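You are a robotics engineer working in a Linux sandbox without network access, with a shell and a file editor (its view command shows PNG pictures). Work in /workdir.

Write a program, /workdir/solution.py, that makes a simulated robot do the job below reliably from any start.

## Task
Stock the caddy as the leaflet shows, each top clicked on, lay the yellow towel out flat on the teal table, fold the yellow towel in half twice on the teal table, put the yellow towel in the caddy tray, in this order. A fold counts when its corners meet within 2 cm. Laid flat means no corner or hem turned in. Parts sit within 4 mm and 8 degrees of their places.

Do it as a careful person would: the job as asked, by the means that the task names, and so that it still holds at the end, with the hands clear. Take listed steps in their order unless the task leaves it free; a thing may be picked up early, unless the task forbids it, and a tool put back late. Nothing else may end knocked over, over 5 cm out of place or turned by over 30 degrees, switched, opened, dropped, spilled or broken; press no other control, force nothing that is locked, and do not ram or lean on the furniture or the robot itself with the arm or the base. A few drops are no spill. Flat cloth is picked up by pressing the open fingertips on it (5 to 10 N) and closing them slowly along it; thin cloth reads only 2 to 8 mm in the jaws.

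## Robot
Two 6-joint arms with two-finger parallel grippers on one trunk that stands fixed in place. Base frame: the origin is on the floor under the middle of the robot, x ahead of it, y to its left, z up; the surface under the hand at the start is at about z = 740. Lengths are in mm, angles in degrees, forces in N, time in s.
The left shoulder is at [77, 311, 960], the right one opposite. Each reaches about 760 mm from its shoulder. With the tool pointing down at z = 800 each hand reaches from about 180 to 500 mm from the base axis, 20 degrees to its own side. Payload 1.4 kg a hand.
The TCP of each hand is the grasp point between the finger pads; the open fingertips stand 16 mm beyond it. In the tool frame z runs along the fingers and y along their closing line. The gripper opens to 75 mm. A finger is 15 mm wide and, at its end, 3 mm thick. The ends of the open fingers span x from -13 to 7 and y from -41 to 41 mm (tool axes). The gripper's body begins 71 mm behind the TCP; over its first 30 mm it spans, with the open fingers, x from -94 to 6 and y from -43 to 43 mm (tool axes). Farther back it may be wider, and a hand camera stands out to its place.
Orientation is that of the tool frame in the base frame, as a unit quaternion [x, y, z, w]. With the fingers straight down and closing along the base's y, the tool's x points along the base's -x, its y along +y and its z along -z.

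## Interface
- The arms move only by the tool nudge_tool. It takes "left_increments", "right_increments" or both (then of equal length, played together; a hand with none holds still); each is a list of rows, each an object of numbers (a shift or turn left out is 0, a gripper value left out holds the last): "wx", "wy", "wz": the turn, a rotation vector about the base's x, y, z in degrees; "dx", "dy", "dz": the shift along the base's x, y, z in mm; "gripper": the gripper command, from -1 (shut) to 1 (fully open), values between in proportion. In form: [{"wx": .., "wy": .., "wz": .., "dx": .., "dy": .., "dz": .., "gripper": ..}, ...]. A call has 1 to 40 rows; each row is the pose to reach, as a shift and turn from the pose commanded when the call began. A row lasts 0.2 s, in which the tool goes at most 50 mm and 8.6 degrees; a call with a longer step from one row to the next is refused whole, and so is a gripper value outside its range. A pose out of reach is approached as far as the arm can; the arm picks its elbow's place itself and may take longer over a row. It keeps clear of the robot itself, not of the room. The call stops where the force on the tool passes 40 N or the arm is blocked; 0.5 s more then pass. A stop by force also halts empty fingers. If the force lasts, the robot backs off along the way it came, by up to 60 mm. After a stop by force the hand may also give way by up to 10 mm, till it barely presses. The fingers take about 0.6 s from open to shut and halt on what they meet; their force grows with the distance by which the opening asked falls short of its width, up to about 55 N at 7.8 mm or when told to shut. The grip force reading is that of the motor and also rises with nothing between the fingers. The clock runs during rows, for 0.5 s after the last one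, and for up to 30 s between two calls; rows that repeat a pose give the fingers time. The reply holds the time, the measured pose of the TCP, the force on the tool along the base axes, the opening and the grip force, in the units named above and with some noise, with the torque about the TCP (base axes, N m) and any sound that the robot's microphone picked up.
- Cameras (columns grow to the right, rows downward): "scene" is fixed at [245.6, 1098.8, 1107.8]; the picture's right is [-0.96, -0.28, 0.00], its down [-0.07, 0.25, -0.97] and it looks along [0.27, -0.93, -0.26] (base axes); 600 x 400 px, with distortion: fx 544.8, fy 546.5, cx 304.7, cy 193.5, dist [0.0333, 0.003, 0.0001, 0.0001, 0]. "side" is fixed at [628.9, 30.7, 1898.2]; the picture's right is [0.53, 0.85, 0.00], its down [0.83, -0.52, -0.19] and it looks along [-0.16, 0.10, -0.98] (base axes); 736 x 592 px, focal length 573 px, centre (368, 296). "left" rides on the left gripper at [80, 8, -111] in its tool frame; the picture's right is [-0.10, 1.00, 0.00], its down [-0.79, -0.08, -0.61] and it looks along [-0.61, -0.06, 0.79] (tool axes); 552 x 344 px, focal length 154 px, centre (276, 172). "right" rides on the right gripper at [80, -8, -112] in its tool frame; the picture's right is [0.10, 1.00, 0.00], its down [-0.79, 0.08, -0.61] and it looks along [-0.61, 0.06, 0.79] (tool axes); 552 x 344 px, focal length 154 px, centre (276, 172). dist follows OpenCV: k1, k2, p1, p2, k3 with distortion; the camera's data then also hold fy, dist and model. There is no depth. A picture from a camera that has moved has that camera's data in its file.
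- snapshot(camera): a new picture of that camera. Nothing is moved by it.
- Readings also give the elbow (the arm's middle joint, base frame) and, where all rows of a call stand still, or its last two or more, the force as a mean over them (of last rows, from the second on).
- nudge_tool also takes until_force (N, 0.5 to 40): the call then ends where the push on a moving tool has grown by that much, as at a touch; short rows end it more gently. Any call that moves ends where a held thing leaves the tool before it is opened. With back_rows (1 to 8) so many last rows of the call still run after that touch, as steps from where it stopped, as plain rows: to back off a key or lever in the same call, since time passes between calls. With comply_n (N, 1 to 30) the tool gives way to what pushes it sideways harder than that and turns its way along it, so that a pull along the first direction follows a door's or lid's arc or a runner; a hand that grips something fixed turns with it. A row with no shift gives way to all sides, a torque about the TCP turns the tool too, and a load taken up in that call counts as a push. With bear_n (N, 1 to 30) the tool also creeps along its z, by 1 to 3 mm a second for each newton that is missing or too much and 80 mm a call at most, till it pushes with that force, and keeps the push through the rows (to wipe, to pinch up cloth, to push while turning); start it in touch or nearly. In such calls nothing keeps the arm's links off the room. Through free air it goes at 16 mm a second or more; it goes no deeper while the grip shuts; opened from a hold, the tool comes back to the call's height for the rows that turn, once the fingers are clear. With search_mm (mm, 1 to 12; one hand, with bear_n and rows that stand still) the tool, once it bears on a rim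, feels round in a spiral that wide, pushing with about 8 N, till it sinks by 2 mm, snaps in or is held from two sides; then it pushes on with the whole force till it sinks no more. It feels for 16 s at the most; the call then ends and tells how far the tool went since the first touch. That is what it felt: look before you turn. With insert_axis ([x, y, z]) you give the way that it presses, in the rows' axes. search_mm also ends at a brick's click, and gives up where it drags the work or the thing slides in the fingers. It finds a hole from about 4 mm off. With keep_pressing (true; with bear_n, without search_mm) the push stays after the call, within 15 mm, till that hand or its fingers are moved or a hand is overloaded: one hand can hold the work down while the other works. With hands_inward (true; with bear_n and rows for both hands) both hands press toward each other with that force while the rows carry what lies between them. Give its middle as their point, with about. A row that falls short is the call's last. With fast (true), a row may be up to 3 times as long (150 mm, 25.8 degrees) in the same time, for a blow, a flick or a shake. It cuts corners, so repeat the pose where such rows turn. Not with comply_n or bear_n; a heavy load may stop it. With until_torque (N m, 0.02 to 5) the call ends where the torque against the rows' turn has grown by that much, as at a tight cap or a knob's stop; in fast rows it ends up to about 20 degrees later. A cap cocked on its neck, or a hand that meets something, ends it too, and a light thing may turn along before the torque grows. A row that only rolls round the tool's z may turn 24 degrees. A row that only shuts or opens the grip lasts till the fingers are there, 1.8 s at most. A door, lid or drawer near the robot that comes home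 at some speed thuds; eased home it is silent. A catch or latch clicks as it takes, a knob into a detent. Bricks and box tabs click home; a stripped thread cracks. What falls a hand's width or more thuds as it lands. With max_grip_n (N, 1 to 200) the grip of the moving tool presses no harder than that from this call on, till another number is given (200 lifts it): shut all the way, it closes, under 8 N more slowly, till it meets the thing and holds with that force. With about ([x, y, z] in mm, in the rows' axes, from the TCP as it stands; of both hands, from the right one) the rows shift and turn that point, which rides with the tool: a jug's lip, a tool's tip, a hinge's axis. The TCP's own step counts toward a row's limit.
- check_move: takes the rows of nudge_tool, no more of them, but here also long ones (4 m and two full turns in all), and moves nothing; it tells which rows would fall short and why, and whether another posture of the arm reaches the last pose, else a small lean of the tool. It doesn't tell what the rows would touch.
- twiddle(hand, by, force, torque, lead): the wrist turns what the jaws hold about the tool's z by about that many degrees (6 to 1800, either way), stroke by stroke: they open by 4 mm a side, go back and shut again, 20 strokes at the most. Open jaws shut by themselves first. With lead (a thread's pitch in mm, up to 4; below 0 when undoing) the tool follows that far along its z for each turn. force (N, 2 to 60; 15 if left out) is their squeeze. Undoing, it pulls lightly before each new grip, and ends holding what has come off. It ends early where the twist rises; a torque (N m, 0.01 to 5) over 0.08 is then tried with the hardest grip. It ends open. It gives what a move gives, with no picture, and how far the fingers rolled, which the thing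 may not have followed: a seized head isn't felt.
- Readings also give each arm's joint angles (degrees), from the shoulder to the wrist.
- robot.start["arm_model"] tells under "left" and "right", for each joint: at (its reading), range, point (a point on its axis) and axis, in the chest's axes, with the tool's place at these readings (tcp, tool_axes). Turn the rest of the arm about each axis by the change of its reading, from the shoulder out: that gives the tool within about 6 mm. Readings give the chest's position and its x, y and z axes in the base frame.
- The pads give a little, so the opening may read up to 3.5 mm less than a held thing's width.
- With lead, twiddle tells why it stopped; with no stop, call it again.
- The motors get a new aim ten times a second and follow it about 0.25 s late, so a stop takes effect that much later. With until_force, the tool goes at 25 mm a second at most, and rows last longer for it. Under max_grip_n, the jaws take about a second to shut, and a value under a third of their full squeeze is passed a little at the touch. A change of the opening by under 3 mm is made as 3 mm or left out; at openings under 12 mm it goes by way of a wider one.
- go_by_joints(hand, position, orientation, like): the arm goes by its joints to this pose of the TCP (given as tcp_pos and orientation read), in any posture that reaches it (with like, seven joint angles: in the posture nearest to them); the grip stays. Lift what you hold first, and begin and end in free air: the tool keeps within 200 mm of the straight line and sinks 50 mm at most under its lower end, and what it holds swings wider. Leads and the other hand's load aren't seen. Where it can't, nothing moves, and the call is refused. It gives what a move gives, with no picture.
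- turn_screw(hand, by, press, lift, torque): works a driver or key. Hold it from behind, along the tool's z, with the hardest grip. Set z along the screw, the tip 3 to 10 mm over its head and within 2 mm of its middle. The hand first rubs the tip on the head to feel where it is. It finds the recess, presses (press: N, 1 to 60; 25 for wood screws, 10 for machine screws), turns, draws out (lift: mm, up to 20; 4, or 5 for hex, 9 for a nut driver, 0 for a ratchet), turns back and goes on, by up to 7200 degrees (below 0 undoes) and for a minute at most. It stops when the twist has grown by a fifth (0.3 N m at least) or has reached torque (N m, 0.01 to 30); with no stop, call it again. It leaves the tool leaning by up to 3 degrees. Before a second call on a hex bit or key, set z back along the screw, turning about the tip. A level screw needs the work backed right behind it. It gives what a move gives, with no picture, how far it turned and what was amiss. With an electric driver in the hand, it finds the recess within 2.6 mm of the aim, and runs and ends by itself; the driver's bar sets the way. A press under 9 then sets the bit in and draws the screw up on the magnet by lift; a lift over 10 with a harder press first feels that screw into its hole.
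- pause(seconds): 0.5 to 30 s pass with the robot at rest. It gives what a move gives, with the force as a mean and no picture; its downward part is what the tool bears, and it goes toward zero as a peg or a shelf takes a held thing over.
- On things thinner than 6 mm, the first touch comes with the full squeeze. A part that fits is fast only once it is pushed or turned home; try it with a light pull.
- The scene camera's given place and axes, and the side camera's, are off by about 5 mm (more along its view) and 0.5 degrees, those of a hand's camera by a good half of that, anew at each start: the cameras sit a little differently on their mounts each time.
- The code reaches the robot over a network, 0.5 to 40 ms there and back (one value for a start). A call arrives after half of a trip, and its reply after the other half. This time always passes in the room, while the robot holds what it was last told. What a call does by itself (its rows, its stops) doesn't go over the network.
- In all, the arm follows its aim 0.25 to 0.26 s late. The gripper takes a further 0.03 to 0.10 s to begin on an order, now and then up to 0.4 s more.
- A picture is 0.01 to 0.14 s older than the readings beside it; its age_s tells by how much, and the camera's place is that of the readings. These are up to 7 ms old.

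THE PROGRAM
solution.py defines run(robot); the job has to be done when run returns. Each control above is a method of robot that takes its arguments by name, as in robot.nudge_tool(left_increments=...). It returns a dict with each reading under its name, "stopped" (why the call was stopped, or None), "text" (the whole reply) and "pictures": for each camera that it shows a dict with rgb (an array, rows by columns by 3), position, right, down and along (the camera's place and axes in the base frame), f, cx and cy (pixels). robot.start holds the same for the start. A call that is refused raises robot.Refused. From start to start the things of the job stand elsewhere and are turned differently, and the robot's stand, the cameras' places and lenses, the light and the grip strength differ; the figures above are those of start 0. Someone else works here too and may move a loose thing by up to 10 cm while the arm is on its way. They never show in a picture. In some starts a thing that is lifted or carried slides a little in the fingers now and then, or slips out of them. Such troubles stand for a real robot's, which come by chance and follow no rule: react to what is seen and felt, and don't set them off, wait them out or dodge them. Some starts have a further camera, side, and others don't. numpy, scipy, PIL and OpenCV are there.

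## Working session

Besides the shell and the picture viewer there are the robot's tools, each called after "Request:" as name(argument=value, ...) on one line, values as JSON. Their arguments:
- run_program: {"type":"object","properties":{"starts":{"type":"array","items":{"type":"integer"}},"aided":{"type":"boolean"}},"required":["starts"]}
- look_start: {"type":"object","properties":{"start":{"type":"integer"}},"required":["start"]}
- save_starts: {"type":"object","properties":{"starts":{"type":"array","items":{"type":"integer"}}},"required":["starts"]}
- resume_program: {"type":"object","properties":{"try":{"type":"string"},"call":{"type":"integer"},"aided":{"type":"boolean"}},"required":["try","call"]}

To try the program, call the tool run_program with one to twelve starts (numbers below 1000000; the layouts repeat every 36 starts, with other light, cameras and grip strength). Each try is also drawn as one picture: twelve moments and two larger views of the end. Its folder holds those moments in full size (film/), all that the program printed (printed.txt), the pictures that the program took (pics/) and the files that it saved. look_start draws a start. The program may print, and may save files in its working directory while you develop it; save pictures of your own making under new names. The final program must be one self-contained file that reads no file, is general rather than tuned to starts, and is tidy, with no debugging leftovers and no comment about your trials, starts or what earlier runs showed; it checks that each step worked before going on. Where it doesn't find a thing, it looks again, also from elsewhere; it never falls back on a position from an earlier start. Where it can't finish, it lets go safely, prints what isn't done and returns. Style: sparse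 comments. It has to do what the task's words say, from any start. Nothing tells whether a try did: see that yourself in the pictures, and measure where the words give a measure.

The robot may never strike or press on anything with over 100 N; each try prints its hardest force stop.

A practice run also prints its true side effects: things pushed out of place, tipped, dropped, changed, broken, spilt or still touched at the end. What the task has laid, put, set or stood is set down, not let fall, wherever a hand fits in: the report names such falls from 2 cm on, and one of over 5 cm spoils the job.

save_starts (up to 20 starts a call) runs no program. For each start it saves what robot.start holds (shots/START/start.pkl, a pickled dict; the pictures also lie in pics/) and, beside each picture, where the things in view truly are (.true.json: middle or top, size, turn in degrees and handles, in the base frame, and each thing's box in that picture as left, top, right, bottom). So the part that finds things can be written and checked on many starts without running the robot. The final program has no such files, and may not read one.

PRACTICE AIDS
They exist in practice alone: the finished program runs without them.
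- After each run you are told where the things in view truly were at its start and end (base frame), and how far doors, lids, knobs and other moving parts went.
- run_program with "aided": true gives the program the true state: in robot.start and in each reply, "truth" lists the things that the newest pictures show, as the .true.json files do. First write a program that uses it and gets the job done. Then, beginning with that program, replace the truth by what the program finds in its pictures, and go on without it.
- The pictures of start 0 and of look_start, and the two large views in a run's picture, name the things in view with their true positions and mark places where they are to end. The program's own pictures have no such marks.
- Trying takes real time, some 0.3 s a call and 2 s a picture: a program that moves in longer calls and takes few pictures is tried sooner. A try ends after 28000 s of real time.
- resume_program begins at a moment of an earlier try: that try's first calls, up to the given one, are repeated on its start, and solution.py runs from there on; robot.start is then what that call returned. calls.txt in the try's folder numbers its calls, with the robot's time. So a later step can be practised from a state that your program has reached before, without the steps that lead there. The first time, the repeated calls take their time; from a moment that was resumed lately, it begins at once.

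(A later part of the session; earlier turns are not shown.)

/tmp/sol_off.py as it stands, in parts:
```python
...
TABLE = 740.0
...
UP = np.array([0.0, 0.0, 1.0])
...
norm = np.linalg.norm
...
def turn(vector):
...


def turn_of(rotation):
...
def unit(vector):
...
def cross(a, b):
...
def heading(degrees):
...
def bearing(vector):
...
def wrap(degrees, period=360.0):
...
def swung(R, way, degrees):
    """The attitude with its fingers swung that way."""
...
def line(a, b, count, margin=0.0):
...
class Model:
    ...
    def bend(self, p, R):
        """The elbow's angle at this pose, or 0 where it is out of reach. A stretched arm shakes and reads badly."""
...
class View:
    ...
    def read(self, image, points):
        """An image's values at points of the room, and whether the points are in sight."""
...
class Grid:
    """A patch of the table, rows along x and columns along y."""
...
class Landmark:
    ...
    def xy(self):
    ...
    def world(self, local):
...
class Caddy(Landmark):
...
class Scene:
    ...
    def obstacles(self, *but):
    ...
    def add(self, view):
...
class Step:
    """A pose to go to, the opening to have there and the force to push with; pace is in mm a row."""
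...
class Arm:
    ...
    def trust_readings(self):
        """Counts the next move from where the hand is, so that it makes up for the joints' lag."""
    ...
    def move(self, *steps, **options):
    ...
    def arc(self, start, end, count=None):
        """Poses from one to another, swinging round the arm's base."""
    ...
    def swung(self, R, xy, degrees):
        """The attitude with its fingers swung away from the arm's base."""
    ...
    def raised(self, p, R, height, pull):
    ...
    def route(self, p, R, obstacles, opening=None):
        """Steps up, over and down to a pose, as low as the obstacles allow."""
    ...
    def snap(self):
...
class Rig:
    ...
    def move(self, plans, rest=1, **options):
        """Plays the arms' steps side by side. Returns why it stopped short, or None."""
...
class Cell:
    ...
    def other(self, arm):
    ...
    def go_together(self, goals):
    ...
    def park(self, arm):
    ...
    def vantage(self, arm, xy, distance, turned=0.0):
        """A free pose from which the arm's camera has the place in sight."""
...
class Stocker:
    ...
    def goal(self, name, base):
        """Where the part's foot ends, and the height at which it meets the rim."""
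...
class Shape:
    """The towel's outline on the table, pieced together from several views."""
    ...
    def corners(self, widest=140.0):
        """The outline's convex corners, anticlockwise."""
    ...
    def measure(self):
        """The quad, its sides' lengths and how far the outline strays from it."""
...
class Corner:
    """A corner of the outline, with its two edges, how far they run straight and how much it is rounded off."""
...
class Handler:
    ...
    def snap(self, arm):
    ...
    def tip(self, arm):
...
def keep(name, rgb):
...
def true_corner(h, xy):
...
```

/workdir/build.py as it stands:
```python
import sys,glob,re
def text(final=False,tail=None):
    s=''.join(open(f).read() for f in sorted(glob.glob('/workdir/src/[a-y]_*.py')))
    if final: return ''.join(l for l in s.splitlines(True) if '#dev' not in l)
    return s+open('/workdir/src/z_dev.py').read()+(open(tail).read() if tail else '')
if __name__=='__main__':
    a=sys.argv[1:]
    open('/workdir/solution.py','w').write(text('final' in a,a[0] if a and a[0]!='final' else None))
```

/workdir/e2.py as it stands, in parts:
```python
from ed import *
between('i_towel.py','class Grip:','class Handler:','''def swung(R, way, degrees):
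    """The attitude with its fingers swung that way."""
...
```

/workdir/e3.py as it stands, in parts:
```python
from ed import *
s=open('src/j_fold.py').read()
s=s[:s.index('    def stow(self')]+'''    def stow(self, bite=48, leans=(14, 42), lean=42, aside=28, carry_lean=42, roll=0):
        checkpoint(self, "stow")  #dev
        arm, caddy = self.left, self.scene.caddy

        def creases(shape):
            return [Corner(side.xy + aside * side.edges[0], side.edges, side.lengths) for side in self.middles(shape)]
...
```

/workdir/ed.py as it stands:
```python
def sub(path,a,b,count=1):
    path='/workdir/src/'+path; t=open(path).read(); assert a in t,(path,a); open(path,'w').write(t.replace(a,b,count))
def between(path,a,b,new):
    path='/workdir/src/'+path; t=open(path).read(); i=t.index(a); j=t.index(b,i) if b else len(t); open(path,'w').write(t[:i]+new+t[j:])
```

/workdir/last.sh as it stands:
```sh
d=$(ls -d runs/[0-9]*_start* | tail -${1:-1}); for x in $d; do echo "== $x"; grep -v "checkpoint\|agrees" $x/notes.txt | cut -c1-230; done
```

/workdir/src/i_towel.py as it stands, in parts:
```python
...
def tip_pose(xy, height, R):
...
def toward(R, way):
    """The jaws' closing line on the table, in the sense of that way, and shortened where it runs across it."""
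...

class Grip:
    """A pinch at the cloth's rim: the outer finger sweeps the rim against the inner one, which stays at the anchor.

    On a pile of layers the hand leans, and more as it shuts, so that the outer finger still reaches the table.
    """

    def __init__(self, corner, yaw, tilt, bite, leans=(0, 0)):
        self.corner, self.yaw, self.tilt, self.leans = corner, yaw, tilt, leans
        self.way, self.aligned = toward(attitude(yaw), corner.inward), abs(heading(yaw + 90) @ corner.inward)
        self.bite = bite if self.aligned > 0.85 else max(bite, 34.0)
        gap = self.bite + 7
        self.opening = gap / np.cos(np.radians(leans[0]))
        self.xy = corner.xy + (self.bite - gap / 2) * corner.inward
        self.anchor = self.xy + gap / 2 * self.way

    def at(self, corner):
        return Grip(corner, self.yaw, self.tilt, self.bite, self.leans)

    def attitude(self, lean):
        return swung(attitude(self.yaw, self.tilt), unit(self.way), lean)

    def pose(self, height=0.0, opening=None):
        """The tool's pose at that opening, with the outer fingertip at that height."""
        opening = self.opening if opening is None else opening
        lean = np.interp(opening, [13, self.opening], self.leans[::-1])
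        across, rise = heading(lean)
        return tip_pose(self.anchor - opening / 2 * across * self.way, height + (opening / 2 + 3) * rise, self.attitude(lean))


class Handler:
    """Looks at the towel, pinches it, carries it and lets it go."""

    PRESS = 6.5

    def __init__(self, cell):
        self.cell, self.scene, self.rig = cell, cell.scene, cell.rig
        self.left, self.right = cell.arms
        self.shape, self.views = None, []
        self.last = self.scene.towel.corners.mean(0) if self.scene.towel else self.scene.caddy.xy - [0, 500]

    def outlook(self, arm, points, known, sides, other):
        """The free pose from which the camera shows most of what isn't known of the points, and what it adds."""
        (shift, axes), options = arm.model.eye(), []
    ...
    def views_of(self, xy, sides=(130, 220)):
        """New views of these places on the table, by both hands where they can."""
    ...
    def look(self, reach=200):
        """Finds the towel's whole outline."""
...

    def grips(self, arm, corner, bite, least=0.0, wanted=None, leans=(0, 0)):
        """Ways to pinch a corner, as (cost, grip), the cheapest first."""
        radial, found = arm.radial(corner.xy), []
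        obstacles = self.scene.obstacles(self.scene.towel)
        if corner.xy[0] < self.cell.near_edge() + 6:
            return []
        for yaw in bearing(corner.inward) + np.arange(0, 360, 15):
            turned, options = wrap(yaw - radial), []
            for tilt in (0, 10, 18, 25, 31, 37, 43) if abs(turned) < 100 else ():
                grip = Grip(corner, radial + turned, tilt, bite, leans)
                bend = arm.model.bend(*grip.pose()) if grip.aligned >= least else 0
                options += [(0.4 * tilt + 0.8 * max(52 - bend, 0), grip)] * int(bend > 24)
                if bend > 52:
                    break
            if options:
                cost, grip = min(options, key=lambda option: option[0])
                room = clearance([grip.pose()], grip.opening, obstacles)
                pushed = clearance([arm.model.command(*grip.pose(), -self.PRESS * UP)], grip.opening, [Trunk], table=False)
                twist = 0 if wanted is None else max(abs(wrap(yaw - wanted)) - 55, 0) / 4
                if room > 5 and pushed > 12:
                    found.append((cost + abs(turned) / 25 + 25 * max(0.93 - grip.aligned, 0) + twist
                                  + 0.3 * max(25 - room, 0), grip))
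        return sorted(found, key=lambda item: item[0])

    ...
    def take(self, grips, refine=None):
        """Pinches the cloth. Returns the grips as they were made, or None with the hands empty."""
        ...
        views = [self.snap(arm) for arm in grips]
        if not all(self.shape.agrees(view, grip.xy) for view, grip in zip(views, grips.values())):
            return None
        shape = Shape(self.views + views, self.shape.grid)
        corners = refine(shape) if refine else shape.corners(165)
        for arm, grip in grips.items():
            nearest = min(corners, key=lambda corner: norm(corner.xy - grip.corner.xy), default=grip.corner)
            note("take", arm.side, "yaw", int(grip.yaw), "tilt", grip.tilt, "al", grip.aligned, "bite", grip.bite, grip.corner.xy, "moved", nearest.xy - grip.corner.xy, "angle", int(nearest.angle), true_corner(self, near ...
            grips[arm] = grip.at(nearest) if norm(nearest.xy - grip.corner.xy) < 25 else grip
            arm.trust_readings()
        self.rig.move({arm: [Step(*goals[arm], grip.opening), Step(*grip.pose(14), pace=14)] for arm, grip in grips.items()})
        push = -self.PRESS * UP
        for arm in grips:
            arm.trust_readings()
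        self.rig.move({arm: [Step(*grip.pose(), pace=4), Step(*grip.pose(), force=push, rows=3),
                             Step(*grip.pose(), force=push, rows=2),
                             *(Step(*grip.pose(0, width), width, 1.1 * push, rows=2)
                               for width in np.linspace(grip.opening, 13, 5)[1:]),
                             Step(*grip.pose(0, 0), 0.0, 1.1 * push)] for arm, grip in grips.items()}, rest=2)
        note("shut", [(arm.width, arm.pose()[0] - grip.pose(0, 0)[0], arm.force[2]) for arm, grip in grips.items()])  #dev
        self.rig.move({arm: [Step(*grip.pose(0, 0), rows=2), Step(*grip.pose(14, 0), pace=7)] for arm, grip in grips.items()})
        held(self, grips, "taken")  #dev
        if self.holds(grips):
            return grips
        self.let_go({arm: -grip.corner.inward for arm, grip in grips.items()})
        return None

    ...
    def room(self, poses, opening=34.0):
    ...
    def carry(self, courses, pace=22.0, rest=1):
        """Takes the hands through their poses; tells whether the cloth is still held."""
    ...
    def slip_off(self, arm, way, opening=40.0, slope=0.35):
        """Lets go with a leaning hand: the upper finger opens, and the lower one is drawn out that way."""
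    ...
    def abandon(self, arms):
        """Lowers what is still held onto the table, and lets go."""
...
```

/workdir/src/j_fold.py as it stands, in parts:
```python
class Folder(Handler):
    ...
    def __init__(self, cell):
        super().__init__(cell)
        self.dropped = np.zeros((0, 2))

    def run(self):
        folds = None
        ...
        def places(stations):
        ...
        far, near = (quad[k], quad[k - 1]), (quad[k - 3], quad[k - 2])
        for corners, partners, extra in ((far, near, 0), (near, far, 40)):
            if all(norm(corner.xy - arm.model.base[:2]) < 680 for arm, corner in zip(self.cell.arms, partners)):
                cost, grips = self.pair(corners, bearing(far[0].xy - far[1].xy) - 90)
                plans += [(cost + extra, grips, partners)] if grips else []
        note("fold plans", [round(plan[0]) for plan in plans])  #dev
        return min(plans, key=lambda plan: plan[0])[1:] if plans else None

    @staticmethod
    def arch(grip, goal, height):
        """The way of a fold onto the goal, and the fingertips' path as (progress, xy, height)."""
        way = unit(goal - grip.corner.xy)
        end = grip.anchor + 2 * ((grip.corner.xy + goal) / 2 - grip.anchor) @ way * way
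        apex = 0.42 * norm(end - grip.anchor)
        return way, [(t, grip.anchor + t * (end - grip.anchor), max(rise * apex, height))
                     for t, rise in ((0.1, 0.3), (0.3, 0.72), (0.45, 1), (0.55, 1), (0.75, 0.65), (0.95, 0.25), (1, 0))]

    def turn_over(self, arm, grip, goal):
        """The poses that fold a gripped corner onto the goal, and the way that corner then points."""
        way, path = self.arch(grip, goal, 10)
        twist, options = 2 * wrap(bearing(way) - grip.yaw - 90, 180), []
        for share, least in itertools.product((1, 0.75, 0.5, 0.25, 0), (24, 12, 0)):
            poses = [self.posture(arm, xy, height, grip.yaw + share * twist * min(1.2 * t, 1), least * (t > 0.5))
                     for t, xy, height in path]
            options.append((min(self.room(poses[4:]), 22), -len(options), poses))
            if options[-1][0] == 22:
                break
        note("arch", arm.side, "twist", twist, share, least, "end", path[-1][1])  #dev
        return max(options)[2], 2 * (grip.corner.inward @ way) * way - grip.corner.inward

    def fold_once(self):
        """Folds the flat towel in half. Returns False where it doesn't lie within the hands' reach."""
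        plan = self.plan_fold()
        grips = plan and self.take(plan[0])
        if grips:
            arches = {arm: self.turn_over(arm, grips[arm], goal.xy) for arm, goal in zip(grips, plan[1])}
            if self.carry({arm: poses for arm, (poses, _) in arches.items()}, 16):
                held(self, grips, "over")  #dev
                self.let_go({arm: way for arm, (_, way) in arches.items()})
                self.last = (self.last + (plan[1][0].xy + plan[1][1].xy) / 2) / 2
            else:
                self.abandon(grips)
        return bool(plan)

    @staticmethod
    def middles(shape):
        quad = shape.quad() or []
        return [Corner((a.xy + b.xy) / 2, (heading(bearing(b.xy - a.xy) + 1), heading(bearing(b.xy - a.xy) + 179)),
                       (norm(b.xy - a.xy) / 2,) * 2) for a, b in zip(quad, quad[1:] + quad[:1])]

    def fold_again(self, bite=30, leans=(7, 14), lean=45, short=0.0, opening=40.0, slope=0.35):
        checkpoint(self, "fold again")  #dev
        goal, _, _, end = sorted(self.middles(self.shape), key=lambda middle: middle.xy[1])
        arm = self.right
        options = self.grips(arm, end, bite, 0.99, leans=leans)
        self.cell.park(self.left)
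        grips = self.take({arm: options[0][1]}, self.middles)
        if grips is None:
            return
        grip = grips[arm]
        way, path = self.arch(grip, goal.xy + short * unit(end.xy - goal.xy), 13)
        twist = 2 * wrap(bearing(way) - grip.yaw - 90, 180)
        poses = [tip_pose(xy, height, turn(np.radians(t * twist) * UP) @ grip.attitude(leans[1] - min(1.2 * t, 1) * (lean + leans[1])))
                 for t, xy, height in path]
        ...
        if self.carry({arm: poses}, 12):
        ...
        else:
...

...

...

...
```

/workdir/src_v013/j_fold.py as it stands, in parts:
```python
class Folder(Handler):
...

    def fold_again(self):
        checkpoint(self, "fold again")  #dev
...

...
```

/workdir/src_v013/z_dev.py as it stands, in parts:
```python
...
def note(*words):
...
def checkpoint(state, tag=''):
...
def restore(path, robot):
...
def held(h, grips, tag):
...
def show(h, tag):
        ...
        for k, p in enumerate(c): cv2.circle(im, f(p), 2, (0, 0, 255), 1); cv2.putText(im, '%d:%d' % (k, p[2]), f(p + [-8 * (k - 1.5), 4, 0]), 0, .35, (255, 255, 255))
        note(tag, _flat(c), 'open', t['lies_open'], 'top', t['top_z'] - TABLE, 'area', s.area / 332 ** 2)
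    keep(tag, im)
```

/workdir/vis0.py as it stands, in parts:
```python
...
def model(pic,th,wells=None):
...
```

```bash
cd /workdir; python3 - <<'E'
from ed import *
sub('i_towel.py','''    def grips(self, arm, corner, bite, least=0.0, wanted=None, leans=(0, 0)):
        """Ways to pinch a corner, as (cost, grip), the cheapest first."""''','''    def grips(self, arm, corner, bite, least=0.0, wanted=None, leans=(0, 0), tilts=(0, 10, 18, 25, 31, 37, 43)):
        """Ways to pinch a corner, as (cost, grip), the cheapest first."""''')
sub('i_towel.py','for tilt in (0, 10, 18, 25, 31, 37, 43) if abs(turned)','for tilt in tilts if abs(turned)')
sub('i_towel.py','''    def at(self, corner):
        return Grip(corner, self.yaw, self.tilt, self.bite, self.leans)
''','''    def at(self, xy):
        return Grip(Corner(xy, self.corner.edges), self.yaw, self.tilt, self.bite, self.leans)
''')
sub('i_towel.py','''grips[arm] = grip.at(nearest) if norm(nearest.xy - grip.corner.xy) < 25 else grip''','''grips[arm] = grip.at(nearest.xy) if norm(nearest.xy - grip.corner.xy) < 25 else grip''')
sub('j_fold.py','''            arches = {arm: self.turn_over(arm, grips[arm], goal.xy) for arm, goal in zip(grips, plan[1])}
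''','''            self.loose = unit(sum(goal.xy - grips[arm].corner.xy for arm, goal in zip(grips, plan[1])))
            arches = {arm: self.turn_over(arm, grips[arm], goal.xy + 8 * self.loose) for arm, goal in zip(grips, plan[1])}
''')
sub('j_fold.py','''        self.dropped = np.zeros((0, 2))

    def run''','''        self.dropped, self.loose = np.zeros((0, 2)), heading(180)

    def run''')
between('j_fold.py','    @staticmethod\n    def middles(shape):',None,'''    @staticmethod
    def middles(shape, shift=0.0):
        """The middles of the outline's sides, from right to left."""
        quad = shape.quad() or []
        return sorted((Corner((a.xy + b.xy) / 2 + shift, [heading(bearing(b.xy - a.xy) + k) for k in (1, 179)])
                       for a, b in zip(quad, quad[1:] + quad[:1])), key=lambda middle: middle.xy[1])

    def pinch(self, arm, options, refine=None):
        """Takes the best of these grips with one hand; returns it as it was made, or None."""
        self.cell.park(self.cell.other(arm))
        grips = options and self.take({arm: options[0][1]}, refine)
        return grips[arm] if grips else None

    def fold_again(self, beyond=12):
        """Draws the strip away from the caddy by its right end, and folds that end onto the left one."""
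        checkpoint(self, "fold again")  #dev
        arm, (end, _, _, goal) = self.right, self.middles(self.shape)
        grip = self.pinch(arm, self.grips(arm, end, 30, 0.99, leans=(7, 14), tilts=(10, 18, 25)), self.middles)
        if grip is None:
            return
        along = unit(goal.xy - grip.corner.xy)
        shift = -along * max(goal.xy[1] - min(self.scene.caddy.xy[1] - 283, -130), 0) / along[1]
        drawn = [grip.at(xy).pose(10, 0) for xy in line(grip.corner.xy, grip.corner.xy + shift, 4)[1:]]
        grip = grip.at(grip.corner.xy + shift)
        way, path = self.arch(grip, goal.xy + shift + beyond * along, 13)
        twist = np.radians(2 * wrap(bearing(way) - grip.yaw - 90, 180))
        poses = [tip_pose(xy, height, turn(t * twist * UP) @ grip.attitude(14 - 59 * min(1.2 * t, 1))) for t, xy, height in path]
        note("bends", [int(arm.model.bend(*pose)) for pose in poses], self.room(poses), "shift", shift, "end", path[-1][1], "twist", twist * 57.3)  #dev
        self.carry({arm: drawn}, 18); held(self, [arm], "drawn")  #dev
        drawn = []  #dev
        if self.carry({arm: drawn + poses}, 14):
            held(self, [arm], "over")  #dev
            self.slip_off(arm, way)
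            self.last = goal.xy + shift - Shape.SIDE / 4 * way
        else:
            self.abandon([arm])

    def stow(self, bite=50, aside=18, leans=(14, 42), land=-78, end=42):
        """Lifts the folded towel by its four left hems, and lays it into the tray with the crease first."""
        checkpoint(self, "stow")  #dev
        arm, caddy = self.left, self.scene.caddy
        hems = self.middles(self.shape, aside * self.loose)[-1]
        grip = self.pinch(arm, self.grips(arm, hems, bite, 0.99, leans=leans, tilts=(22, 30)),
                          lambda shape: self.middles(shape, aside * self.loose))
        if grip is None:
            return False
        out = -grip.corner.inward
        aside = cross(aside * self.loose, out)
        swing = turn((caddy.pose[2] + np.radians(90 - bearing(out))) * UP)

        def in_tray(stations):
            return [tip_pose(caddy.world(np.add(Caddy.TRAY, [aside, y, 0])), height, swing @ grip.attitude(lean))
                    for y, height, lean in stations]

        lift = [tip_pose(grip.anchor + shift * out, height, grip.attitude(lean))
                for shift, height, lean in ((-15, 70, 40), (-30, 150, 30), (0, 215, 22), (50, 275, 15))]
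        over = in_tray([(land, 275, 5)])
        down = in_tray([(land, 215, 0), (land, 145, 0), (land + 34, 134, 10), (-8, 112, 25), (18, 82, 38), (34, 48, 42), (end, 22, 42)])
        note("bends", [int(arm.model.bend(*pose)) for pose in lift + over + down], [round(self.room([pose], 12)) for pose in down])  #dev
        if not self.carry({arm: lift + arm.arc(lift[-1], over[0])}, 20, 3):
            return self.abandon([arm])
        held(self, [arm], "carried")  #dev
        for part in (down[:2], down[2:4], down[4:]): self.carry({arm: part}, 12); held(self, [arm], "in tray")  #dev
        self.slip_off(arm, heading(np.degrees(caddy.pose[2]) + 90), 40, 1.0)
        self.last = tray = caddy.world(Caddy.TRAY)[:2]
        self.views = self.views_of(tray + Grid((-120, -120), (121, 121), 30).xy.reshape(-1, 2), (-100, 0, 130))
        show(self, "end")  #dev
        return True
''')
sub('z_dev.py',"'area', s.area / 332 ** 2)","'area', s.area / 332 ** 2, 'SPREAD', max(norm((a - b)[:2]) for a in c for b in c))")
E
cat > tail_fold.py <<'E'


def revive(robot, table):
    start = int(os.getcwd().split('start')[1].split('_')[0])
    run, n = table[start]
    h = restore('/workdir/runs/%s_start%d/state_%04d.pkl' % (run, start, n), robot)
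    for arm in h.cell.arms:
        if arm.model.limits.shape == (6, 2): arm.model.limits = (arm.model.limits + np.radians([1, -1])).T
    if not hasattr(h, 'loose'): h.loose = heading(180)
    return h, start


def trial(robot):
    h, start = revive(robot, {1: ('013', 231), 18: ('013', 224), 15: ('013', 298), 2: ('013', 310)})
    h.look(160)
    h.fold_again()
    h.look(130)
    note('quarter', *h.shape.measure()[1:])
    h.stow()
E
python3 build.py tail_fold.py; python3 -c "import solution"; grep -n "Corner(xy" src/*.py
```

```text
src/i_towel.py:35:        return Grip(Corner(xy, self.corner.edges), self.yaw, self.tilt, self.bite, self.leans)
```

Request:
resume_program(try="013_start1", call=231, aided=true)

```text
start 1: the program ran to its end; ended at 412 s after 39 calls; force stops 1, the hardest at 40 N; side effects: none; picture: runs/021_start1/film.png
truly, at the start (base frame, mm): wax tin middle [453.0, -47.0, 760.0], turned 180.0 degrees; wax applicator middle [251.0, 84.0, 759.0], turned 173.0 degrees; polish bottle middle [398.0, 85.0, 789.0], turned -176.0 degrees; wax tin lid middle [370.0, -4.0, 746.0], turned 10.0 degrees; polish cap middle [296.0, 28.0, 750.0], turned 14.0 degrees; applicator grip middle [491.0, 131.0, 754.0], turned -27.0 degrees; yellow towel middle [350.0, -308.0, 762.0], its own corners [[354.0, -295.0, 743.0], [233.0, -405.0, 755.0], [391.0, -390.0, 783.0], [445.0, -209.0, 744.0]], 29% lying open; teal table top [491.0, 0.0, 740.0], turned -90.0 degrees; caddy tray top [320.0, 340.0, 748.0], turned -90.0 degrees; waxing caddy middle [320.0, 305.0, 755.0], turned -90.0 degrees
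truly, at the end (base frame, mm): wax tin middle [247.0, 193.0, 768.0], turned 147.0 degrees; wax applicator middle [319.0, 193.0, 767.0], turned -147.0 degrees; polish bottle middle [391.0, 193.0, 797.0], turned -162.0 degrees; wax tin lid middle [247.0, 193.0, 784.0], turned -35.0 degrees; polish cap middle [391.0, 193.0, 842.0], turned 46.0 degrees; applicator grip middle [319.0, 193.0, 790.0], turned -119.0 degrees; yellow towel middle [304.0, 339.0, 763.0], its own corners [[243.0, 423.0, 761.0], [231.0, 408.0, 772.0], [248.0, 436.0, 751.0], [255.0, 435.0, 757.0]], 25% lying open; teal table top [491.0, 0.0, 740.0], turned -90.0 degrees; caddy tray top [320.0, 340.0, 748.0], turned -90.0 degrees; waxing caddy middle [320.0, 305.0, 755.0], turned -90.0 degrees; leaflet middle [600.0, 447.0, 873.0], turned -93.0 degrees
```

```bash
cd /workdir; sh last.sh 1; python3 pics.py 5 265 '021_start1:*'
```

```text
== runs/021_start1
[234 338s 7r] shape (264 -241 13) (254 -241 3) (257 82 4) (268 76 13) open 0.52 top 21.00 area 0.53 SPREAD 323.08
[237 344s 16r] take right yaw 0 tilt 10 al 1.00 bite 30 [ 336.2 -244.6] moved [3.1 1. ] angle 178 true 0 at [-74.8   2.3  13. ]
[239 350s 38r] shut [(8.6, array([-0.3, -5.7,  1.9]), np.float64(11.1))]
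[241 352s 48r] taken [('right', 8.3, array([ 338., -214.,   12.]))] (271 -242 16) (266 -244 3) (257 82 4) (268 76 13)
[241 352s 48r] bends [120, 122, 117, 113, 101, 84, 80] 25.14 shift [  -1.2 -214.3] end [ 340.1 -148. ] twist 0.73
[243 356s 65r] drawn [('right', 8.3, array([ 337., -426.,   11.]))] (267 -445 12) (261 -445 3) (262 -118 4) (273 -124 14)
[246 362s 101r] over [('right', 8.8, array([ 339., -150.,   14.]))] (265 -133 22) (261 -146 27) (261 -116 4) (273 -122 13)
[250 371s 123r] shape (263 -129 14) (259 -143 26) (260 -112 4) (272 -118 13) open 0.28 top 50.00 area 0.27 SPREAD 31.02
[250 371s 123r] quarter [181.9 156.8 177.8 175. ] 6.73
[253 376s 132r] take left yaw -1 tilt 22 al 1.00 bite 50 [ 329.3 -114.4] moved [0.  0.2] angle 178 true 3 at [-56.8  -4.2  13. ]
[255 381s 148r] stopped: stopped in row 12 (left hand): the force on the tool passed its limit at 40 N (the readings are from after the stop); the commanded pose is now the measured one
[255 381s 148r] shut [(39.0, array([ 1.6, 22.5, 11.7]), np.float64(0.4))]
[257 383s 162r] taken [('left', 10.3, array([ 331., -161.,   13.]))] (275 -136 39) (270 -151 44) (286 -118 3) (292 -124 11)
[257 383s 162r] bends [104, 80, 63, 48, 107, 121, 136, 138, 136, 129, 125, 123] [104, 72, 57, 24, 5, 2, 2]
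[261 393s 215r] carried [('left', 10.1, array([300., 263., 270.]))] (240 257 299) (240 235 292) (252 303 274) (261 293 283)
[263 396s 230r] in tray [('left', 10.1, array([299., 262., 141.]))] (239 252 169) (243 226 160) (248 301 147) (258 290 155)
[265 399s 245r] in tray [('left', 9.9, array([299., 343., 105.]))] (239 351 133) (235 336 133) (256 387 98) (259 377 111)
[267 402s 264r] in tray [('left', 9.8, array([299., 390.,  21.]))] (242 415 43) (237 402 50) (267 430 11) (263 429 22)
[270 412s 290r] end (242 425 21) (230 410 32) (247 438 11) (254 437 17) open 0.25 top 51.00 area 0.27 SPREAD 36.12
```

View /workdir/v/a.png

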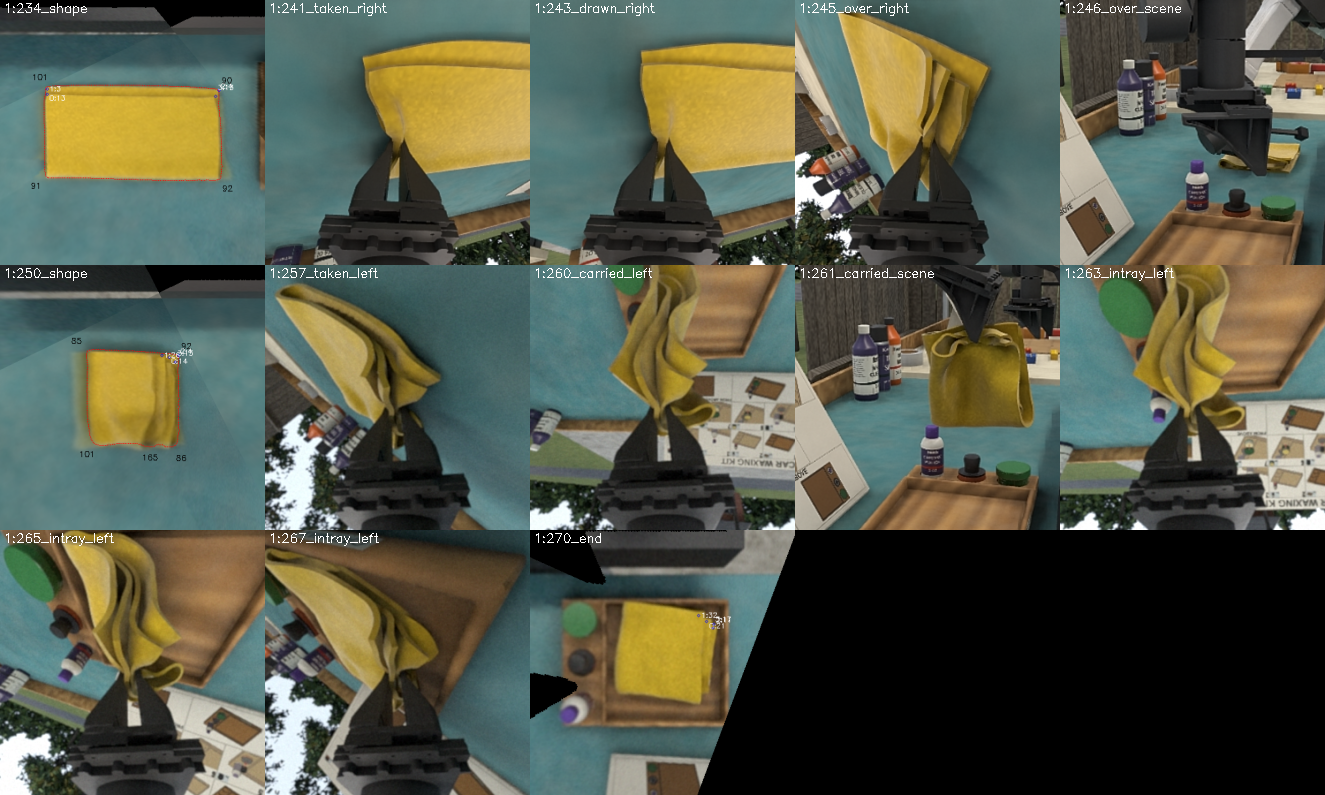

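```bash
cd /workdir; python3 - <<'E'
from ed import *
between('j_fold.py','    @staticmethod\n    def arch(','    def turn_over','''    @staticmethod
    def arch(rim, anchor, goal, height):
        """The way of a fold that lays the rim onto the goal, and the fingertips' path as (progress, xy, height)."""
        way = unit(goal - rim)
        end = anchor + 2 * ((rim + goal) / 2 - anchor) @ way * way
        apex = 0.42 * norm(end - anchor)
        return way, [(t, anchor + t * (end - anchor), max(rise * apex, height))
                     for t, rise in ((0.1, 0.3), (0.3, 0.72), (0.45, 1), (0.55, 1), (0.75, 0.65), (0.95, 0.25), (1, 0))]

''')
sub('j_fold.py','self.arch(grip, goal, 10)','self.arch(grip.corner.xy, grip.anchor, goal, 10)')
between('j_fold.py','    def fold_again(','    def stow(','''    def relocate(self, arm, places):
        """Where the outline's corners that are expected at these places are, by a view of that hand alone."""
        pose = self.cell.vantage(arm, places.mean(0) + [0, 50 * arm.sign], 190)
        if pose is None or arm.move(*arm.route(*pose, self.scene.obstacles())):
            return None
        shape = Shape([self.snap(arm)], Grid(places.mean(0) - 200, places.mean(0) + 200, 2))
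        self.cell.park(arm)
        found = [min((corner.xy for corner in shape.corners()), key=lambda xy: norm(xy - place), default=place + 99)
                 for place in places]
        note("relocated", found - places, [true_corner(self, xy) for xy in found])  #dev
        return np.array(found) if norm(found - places, axis=1).max() < 45 else None

    def fold_again(self, beyond=8):
        """Draws the strip away from the caddy by its right end, and folds that end onto the left one."""
        checkpoint(self, "fold again")  #dev
        arm, ends = self.right, np.array(sorted((corner.xy for corner in self.shape.quad()), key=lambda xy: xy[1])[2:])
        options = self.grips(arm, self.middles(self.shape)[0], 30, 0.99, leans=(7, 14), tilts=(10, 18, 25))
        grip = self.pinch(arm, options, self.middles)
        if grip is None:
            return
        strip = ends.mean(0) - grip.corner.xy
        shift = -strip * max(ends.mean(0)[1] - min(self.scene.caddy.xy[1] - 295, -142), 40) / strip[1]
        drawn = self.carry({arm: [grip.at(xy).pose(10, 0) for xy in line(grip.corner.xy, grip.corner.xy + shift, 4)[1:]]}, 18)
        self.last = self.last + shift
        ends = self.relocate(self.left, ends + shift + 12 * unit(strip)) if drawn else None
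        if ends is None:
            return self.abandon([arm])
        held(self, [arm], "drawn")  #dev
        goal, anchor = ends.mean(0), self.tip(arm)[:2]
        along = unit(goal - anchor)
        way, path = self.arch(goal - norm(strip) * along, anchor, goal + beyond * along, 13)
        twist = np.radians(2 * wrap(bearing(way) - grip.yaw - 90, 180))
        poses = [tip_pose(xy, height, turn(t * twist * UP) @ grip.attitude(14 - 59 * min(1.2 * t, 1))) for t, xy, height in path]
        note("bends", [int(arm.model.bend(*pose)) for pose in poses], self.room(poses), "bite", norm(strip) - norm(goal - anchor), "goal", goal, "end", path[-1][1], "twist", twist * 57.3)  #dev
        if not self.carry({arm: poses}, 14):
            return self.abandon([arm])
        held(self, [arm], "over")  #dev
        self.slip_off(arm, way)
        self.last = goal - Shape.SIDE / 4 * way

''')
E
cat > tail_fold.py <<'E'


def revive(robot, table):
    start = int(os.getcwd().split('start')[1].split('_')[0])
    run, n = table[start]
    h = restore('/workdir/runs/%s_start%d/state_%04d.pkl' % (run, start, n), robot)
    for arm in h.cell.arms:
        if arm.model.limits.shape == (6, 2): arm.model.limits = (arm.model.limits + np.radians([1, -1])).T
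    if not hasattr(h, 'loose'): h.loose = heading(180)
    return h, start


def trial(robot):
    h, start = revive(robot, {1: ('013', 231), 18: ('013', 224), 15: ('013', 298), 2: ('013', 310)})
    h.look(160)
    h.fold_again()
    h.look(130)
    note('quarter', *h.shape.measure()[1:])
    checkpoint(h, 'quarter')
    arm = h.left
    hems = h.middles(h.shape, 18 * h.loose)[-1]
    grip = h.grips(arm, hems, 50, 0.99, leans=(14, 42), tilts=(22, 30))[0][1]
    h.cell.park(h.right)
    goal = arm.raised(*grip.pose(), TABLE + 100, 0)
    h.cell.go_together({arm: goal})
    arm.trust_readings()
    arm.move(Step(*goal, grip.opening), Step(*grip.pose(30), pace=14))
    arm.trust_readings()
    push = -6.5 * UP
    def say(tag, pose):
        p, R = arm.pose()
        note(tag, 'w', arm.width, 'off', p - pose[0], 'turn', np.degrees(turn_of(R @ pose[1].T)), 'F', arm.force, 'T', np.array(h.rig.readings['left_ft_torque']) * 10, 'grip', h.rig.readings['left_gripper_force'])
        keep('probe', arm.snap().rgb)
    say('above', grip.pose(30))
    arm.move(Step(*grip.pose(), pace=4), rest=2); say('down', grip.pose())
    arm.move(Step(*grip.pose(), force=push, rows=3), rest=2); say('press', grip.pose())
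    for width in np.linspace(grip.opening, 13, 7)[1:]:
        arm.move(Step(*grip.pose(0, width), width, 1.1 * push, rows=2), rest=2); say('close', grip.pose(0, width))
E
python3 build.py tail_fold.py; python3 -c "import solution"
```

```text
(no output)
```

Request:
resume_program(try="013_start18", call=224, aided=true)

```text
start 18: the program ran to its end; ended at 395 s after 42 calls; force stops 1, the hardest at 40 N; side effects: wk towel is still touched; picture: runs/022_start18/film.png
truly, at the start (base frame, mm): wax tin middle [435.0, 205.0, 760.0], turned -82.0 degrees; wax applicator middle [298.0, 147.0, 759.0], turned 13.0 degrees; polish bottle middle [538.0, 116.0, 789.0], turned 142.0 degrees; wax tin lid middle [652.0, 163.0, 746.0], turned 30.0 degrees; polish cap middle [451.0, 68.0, 750.0], turned -2.0 degrees; applicator grip middle [426.0, 126.0, 754.0], turned 81.0 degrees; yellow towel middle [474.0, -172.0, 759.0], its own corners [[467.0, -170.0, 742.0], [414.0, -322.0, 743.0], [565.0, -242.0, 748.0], [512.0, -24.0, 743.0]], 39% lying open; teal table top [591.0, 100.0, 740.0], turned -90.0 degrees; caddy tray top [420.0, 440.0, 748.0], turned -90.0 degrees; waxing caddy middle [420.0, 405.0, 755.0], turned -90.0 degrees
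truly, at the end (base frame, mm): wax tin middle [348.0, 292.0, 768.0], turned -99.0 degrees; wax applicator middle [420.0, 292.0, 767.0], turned 45.0 degrees; polish bottle middle [492.0, 291.0, 797.0], turned 163.0 degrees; wax tin lid middle [348.0, 292.0, 784.0], turned 103.0 degrees; polish cap middle [492.0, 291.0, 842.0], turned 30.0 degrees; applicator grip middle [420.0, 292.0, 790.0], turned 106.0 degrees; yellow towel middle [372.0, -207.0, 753.0], its own corners [[310.0, -139.0, 766.0], [294.0, -150.0, 780.0], [305.0, -125.0, 743.0], [305.0, -128.0, 755.0]], 24% lying open; teal table top [591.0, 100.0, 740.0], turned -90.0 degrees; caddy tray top [420.0, 440.0, 748.0], turned -90.0 degrees
```

```bash
cd /workdir; sh last.sh 1; python3 pics.py 5 265 '022_start18:*'
```

```text
== runs/022_start18
[227 329s 4r] shape (292 -251 13) (282 -252 3) (269 73 3) (275 69 19) open 0.52 top 21.00 area 0.52 SPREAD 325.26
[230 335s 13r] take right yaw 2 tilt 10 al 1.00 bite 30 [ 368.4 -251.5] moved [1.1 0.7] angle 178 true 0 at [-77.3   0.3  13. ]
[232 342s 32r] shut [(6.7, array([-0.8, -4.6,  2.7]), np.float64(12.2))]
[234 344s 40r] taken [('right', 6.7, array([ 366., -221.,   11.]))] (300 -249 24) (290 -255 3) (269 72 3) (275 67 19)
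[238 356s 98r] relocated [[ -1.5 -11.5]
 [  1.  -10.4]] ['true 2 at [2.6 3.7 3. ]', 'true 3 at [-162.9  -10.9   19. ]']
[239 356s 100r] drawn [('right', 6.7, array([ 378., -441.,   10.]))] (310 -463 29) (299 -470 3) (280 -142 3) (286 -148 19)
[239 356s 100r] bends [109, 115, 112, 110, 101, 87, 83] 25.14 bite 31.88 goal [ 363.3 -140.9] end [ 364.5 -164.8] twist 0.16
[242 363s 134r] over [('right', 6.2, array([ 363., -169.,   18.]))] (293 -143 18) (300 -210 54) (277 -137 3) (282 -141 17)
[246 373s 154r] shape (290 -143 15) (275 -156 30) (276 -136 3) (281 -140 17) open 0.26 top 39.00 area 0.27 SPREAD 20.02
[246 373s 155r] quarter [178.5 166.7 168.4 172.2] 5.52
[249 383s 167r] above w 59.10 off [ 0.2 -0.1 -1.1] turn [ 0.3 -0.   0.3] F [0.1 0.5 1. ] T [ 0.4  0.1 -0.2] grip 0.20
[251 386s 176r] down w 59.10 off [ 0.4 -1.1  2.3] turn [-0.1 -0.3 -0. ] F [ 1.  -0.6  2.3] T [0.9 0.4 0.2] grip 0.10
[253 387s 184r] press w 58.90 off [-0.1 -0.  -0.1] turn [-0.  -0.3 -0.2] F [ 0.2 -1.   8.1] T [2.7 0.6 0.2] grip 0.10
[255 388s 193r] close w 51.30 off [-1.4  6.2 -1.1] turn [ 2.1 -0.2 -0.4] F [ 0.5 -1.2 10.1] T [4.2 0.3 0.6] grip 0.00
[257 390s 202r] close w 43.00 off [-2.9 12.  -1.9] turn [ 3.7  0.1 -0.4] F [-1.7  0.  11.7] T [5.5 0.4 0.6] grip 0.10
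[259 391s 209r] close w 35.20 off [-4.7 16.8 -2.2] turn [ 4.5  0.9 -0.5] F [-1.5  4.  16.3] T [6.4 0.7 0.2] grip 0.60
[261 393s 217r] close w 27.60 off [-5.2 21.8 -2.6] turn [ 5.7  1.5 -0.6] F [-2.7  8.4 18.1] T [6.9 0.5 1.2] grip 1.60
[263 394s 223r] stopped: stopped in row 2 (left hand): the force on the tool passed its limit at 40 N (the readings are from after the stop); the commanded pose is now the measured one
[263 394s 223r] close w 20.00 off [-1.5 21.2  5.4] turn [ 8.   1.8 -0.4] F [ 1.6 -1.8  0.8] T [ 0.1 -0.1 -0.1] grip 1.40
[265 395s 231r] close w 14.50 off [-1.  14.7 -1.7] turn [3.8 0.5 0.2] F [-3.  10.  19.7] T [5.9 0.7 0.3] grip 12.30
```

View /workdir/v/a.png

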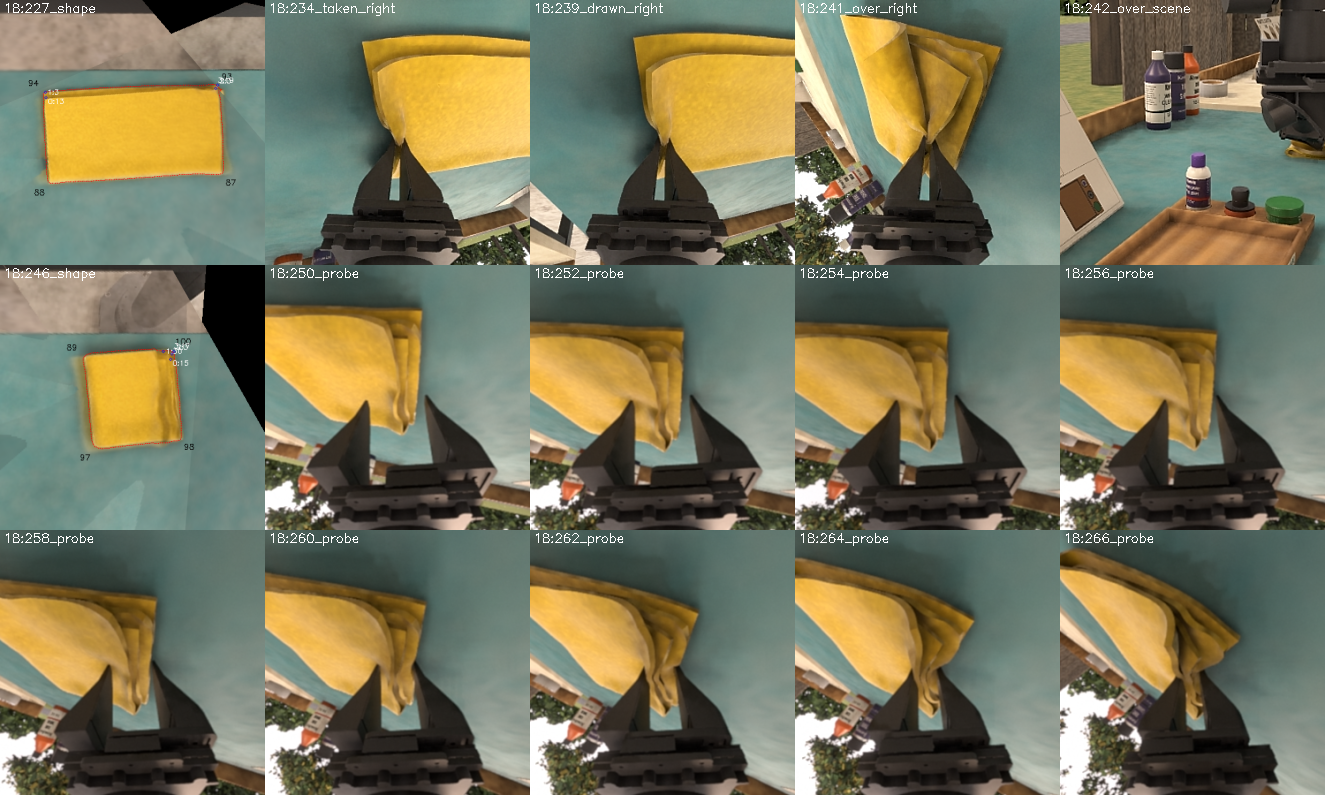

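```bash
cd /workdir; python3 - <<'E'
from ed import *
between('i_towel.py','class Grip:','class Handler','''class Grip:
    """A pinch at the cloth's rim: the outer finger sweeps the rim against the inner one, which stays at the anchor.

    On a pile of layers the hand leans by the pile's height, so that the outer finger still reaches the table.
    """

    PRESS = 7.0

    def __init__(self, corner, yaw, tilt, bite, pile=0.0):
        self.corner, self.yaw, self.tilt, self.pile = corner, yaw, tilt, pile
        self.way, self.aligned = toward(attitude(yaw), corner.inward), abs(heading(yaw + 90) @ corner.inward)
        self.bite = bite if self.aligned > 0.85 else max(bite, 34.0)
        gap = self.bite + 7
        self.opening = np.hypot(gap, pile)
        self.xy = corner.xy + (self.bite - gap / 2) * corner.inward
        self.anchor = self.xy + gap / 2 * self.way

    def at(self, xy):
        return Grip(Corner(xy, self.corner.edges), self.yaw, self.tilt, self.bite, self.pile)

    def attitude(self, lean):
        return swung(attitude(self.yaw, self.tilt), unit(self.way), lean)

    def pose(self, height=0.0, opening=None):
        """The tool's pose at that opening, with the outer fingertip at that height."""
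        opening = self.opening if opening is None else opening
        lean = np.degrees(np.arcsin(self.pile / max(opening, 19)))
        across, rise = heading(lean)
        return tip_pose(self.anchor - opening / 2 * across * self.way, height + (opening / 2 + 3) * rise, self.attitude(lean))

    def steps(self):
        """Presses and shuts. On a pile the push helps the outer finger over the table, and eases off under the rim."""
        steps = [Step(*self.pose(), pace=4), Step(*self.pose(), force=-self.PRESS * UP, rows=3)]
        steps.append(Step(*self.pose(), force=-self.PRESS * UP, rows=2))
        for width, ease in zip([*np.linspace(self.opening, 13, 5)[1:], 0.0], (0, 0.01, 0.03, 0.05, 0.06)):
            force = (1 - ease * self.pile) * np.r_[0.22 * self.pile * self.way, -self.PRESS]
            steps.append(Step(*self.pose(0, width), width, force, rows=1 + (width > 0)))
        return steps


''')
sub('i_towel.py','''    PRESS = 6.5

''','')
sub('i_towel.py','wanted=None, leans=(0, 0), tilts','wanted=None, pile=0.0, tilts')
sub('i_towel.py','tilt, bite, leans)','tilt, bite, pile)')
sub('i_towel.py','-self.PRESS * UP)], grip.opening','-grip.PRESS * UP)], grip.opening')
between('i_towel.py','        push = -self.PRESS * UP\n','        note("shut"','''        for arm in grips:
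            arm.trust_readings()
        self.rig.move({arm: grip.steps() for arm, grip in grips.items()}, rest=2)
''')
sub('j_fold.py','30, 0.99, leans=(7, 14), tilts','30, 0.99, pile=4.5, tilts')
sub('j_fold.py','def fold_again(self, beyond=8):','def fold_again(self):')
sub('j_fold.py','''        options = self.grips(arm, self.middles(self.shape)[0], 30, 0.99, pile=4.5, tilts=(10, 18, 25))
        grip = self.pinch(arm, options, self.middles)
        if grip is None:
            return
        strip = ends.mean(0) - grip.corner.xy
''','''        aside = 10 * self.loose
        options = self.grips(arm, self.middles(self.shape, aside)[0], 30, 0.99, pile=4.5, tilts=(10, 18, 25))
        grip = self.pinch(arm, options, lambda shape: self.middles(shape, aside))
        if grip is None:
            return
        strip = ends.mean(0) + aside - grip.corner.xy
''')
sub('j_fold.py','self.relocate(self.left, ends + shift + 12 * unit(strip))','self.relocate(self.left, ends + shift + 6 * unit(strip))')
sub('j_fold.py','''        goal, anchor = ends.mean(0), self.tip(arm)[:2]
        along = unit(goal - anchor)
        way, path = self.arch(goal - norm(strip) * along, anchor, goal + beyond * along, 13)
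''','''        goal, anchor = ends.mean(0) + aside, self.tip(arm)[:2]
        overhang = 2 + (norm(strip) - norm(goal - anchor)) / 2
        way, path = self.arch(anchor - overhang * unit(goal - anchor), anchor, goal, 13)
''')
sub('j_fold.py','def stow(self, bite=50, aside=18, leans=(14, 42), land=-78, end=42):','def stow(self, bite=50, aside=18, pile=12, land=-78, end=36):')
sub('j_fold.py','bite, 0.99, leans=leans, tilts=(22, 30)','bite, 0.99, pile=pile, tilts=(22, 30)')
sub('j_fold.py','(34, 48, 42), (end, 22, 42)','(end - 7, 48, 42), (end, 22, 42)')
sub('j_fold.py','(18, 82, 38)','(end - 22, 82, 38)')
E
python3 - <<'E'
t=open('/workdir/tail_fold.py').read()
t=t[:t.index("    arm = h.left")]+"    h.stow()\n"
open('/workdir/tail_fold.py','w').write(t)
E
grep -n "leans" src/*.py; python3 build.py tail_fold.py; python3 -c "import solution"
```

```text
src/i_towel.py:22:    On a pile of layers the hand leans by the pile's height, so that the outer finger still reaches the table.
```

Request:
resume_program(try="013_start18", call=224, aided=true)

```text
start 18: the program ran to its end; ended at 418 s after 42 calls; force stops 0; side effects: none; picture: runs/023_start18/film.png
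truly, at the start (base frame, mm): wax tin middle [435.0, 205.0, 760.0], turned -82.0 degrees; wax applicator middle [298.0, 147.0, 759.0], turned 13.0 degrees; polish bottle middle [538.0, 116.0, 789.0], turned 142.0 degrees; wax tin lid middle [652.0, 163.0, 746.0], turned 30.0 degrees; polish cap middle [451.0, 68.0, 750.0], turned -2.0 degrees; applicator grip middle [426.0, 126.0, 754.0], turned 81.0 degrees; yellow towel middle [474.0, -172.0, 759.0], its own corners [[467.0, -170.0, 742.0], [414.0, -322.0, 743.0], [565.0, -242.0, 748.0], [512.0, -24.0, 743.0]], 39% lying open; teal table top [591.0, 100.0, 740.0], turned -90.0 degrees; caddy tray top [420.0, 440.0, 748.0], turned -90.0 degrees; waxing caddy middle [420.0, 405.0, 755.0], turned -90.0 degrees
truly, at the end (base frame, mm): wax tin middle [348.0, 292.0, 768.0], turned -99.0 degrees; wax applicator middle [420.0, 292.0, 767.0], turned 45.0 degrees; polish bottle middle [492.0, 291.0, 797.0], turned 163.0 degrees; wax tin lid middle [348.0, 292.0, 784.0], turned 103.0 degrees; polish cap middle [492.0, 291.0, 842.0], turned 30.0 degrees; applicator grip middle [420.0, 292.0, 790.0], turned 106.0 degrees; yellow towel middle [411.0, 439.0, 762.0], its own corners [[352.0, 529.0, 765.0], [406.0, 428.0, 772.0], [355.0, 528.0, 751.0], [350.0, 532.0, 760.0]], 25% lying open; teal table top [591.0, 100.0, 740.0], turned -90.0 degrees; caddy tray top [420.0, 440.0, 748.0], turned -90.0 degrees; waxing caddy middle [420.0, 405.0, 755.0], turned -90.0 degrees; leaflet middle [720.0, 500.0, 873.0], turned -87.0 degrees
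```

```bash
cd /workdir; sh last.sh 1; python3 pics.py 5 265 '023_start18:*'
```

```text
== runs/023_start18
[227 329s 5r] shape (292 -251 13) (282 -252 3) (269 73 3) (275 69 19) open 0.52 top 21.00 area 0.52 SPREAD 325.26
[230 335s 14r] take right yaw 2 tilt 10 al 1.00 bite 30 [ 358.6 -251.3] moved [1.  0.6] angle 178 true 0 at [-67.4   0.2  13. ]
[232 342s 34r] shut [(8.3, array([ 0.1, -3.4,  3. ]), np.float64(9.3))]
[234 344s 44r] taken [('right', 8.1, array([ 357., -221.,   11.]))] (298 -249 22) (291 -254 3) (269 72 3) (275 67 19)
[238 356s 99r] relocated [[ 3.1 -3. ]
 [ 6.6 -6.2]] ['true 2 at [2.5 3.2 3. ]', 'true 3 at [-164.8   -6.    19. ]']
[239 356s 101r] drawn [('right', 8.1, array([ 368., -441.,   11.]))] (306 -463 23) (299 -467 3) (285 -140 3) (290 -145 19)
[239 356s 101r] bends [112, 117, 113, 110, 100, 84, 80] 25.14 bite 31.71 goal [ 358.9 -140.6] end [ 359.4 -158.4] twist -2.59
[242 363s 140r] over [('right', 7.6, array([ 358., -162.,   18.]))] (294 -136 29) (360 -222 24) (283 -134 3) (289 -139 17)
[246 373s 163r] shape (290 -133 18) (361 -214 24) (283 -132 3) (286 -136 14) open 0.26 top 40.00 area 0.27 SPREAD 113.17
[246 373s 163r] quarter [176.8 166.4 169.3 171.9] 4.27
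[249 381s 175r] take left yaw 2 tilt 22 al 1.00 bite 50 [ 347.8 -127.6] moved [ 1.  -0.5] angle 178 true 0 at [-58.6  -4.4  18. ]
[251 388s 209r] shut [(11.5, array([ 3.8, -5.3, 10.5]), np.float64(6.3))]
[253 390s 220r] taken [('left', 11.3, array([ 355., -182.,   18.]))] (299 -155 49) (366 -222 24) (309 -141 3) (304 -140 13)
[253 390s 220r] bends [97, 71, 51, 30, 86, 103, 116, 111, 100, 88, 81, 80] [104, 73, 82, 84, 63, 33, 8]
[257 401s 281r] carried [('left', 10.8, array([391., 365., 269.]))] (335 359 310) (401 339 236) (340 402 274) (342 400 287)
[259 404s 300r] in tray [('left', 10.8, array([389., 364., 140.]))] (333 355 181) (400 340 106) (336 400 148) (339 398 161)
[261 407s 316r] in tray [('left', 10.8, array([391., 445., 106.]))] (334 463 138) (401 412 79) (344 486 98) (345 487 112)
[263 410s 340r] in tray [('left', 10.6, array([394., 488.,  24.]))] (346 526 30) (404 443 32) (354 530 11) (352 533 19)
[266 418s 368r] end (342 534 25) (396 433 32) (345 533 11) (340 537 20) open 0.25 top 49.00 area 0.27 SPREAD 118.12
```

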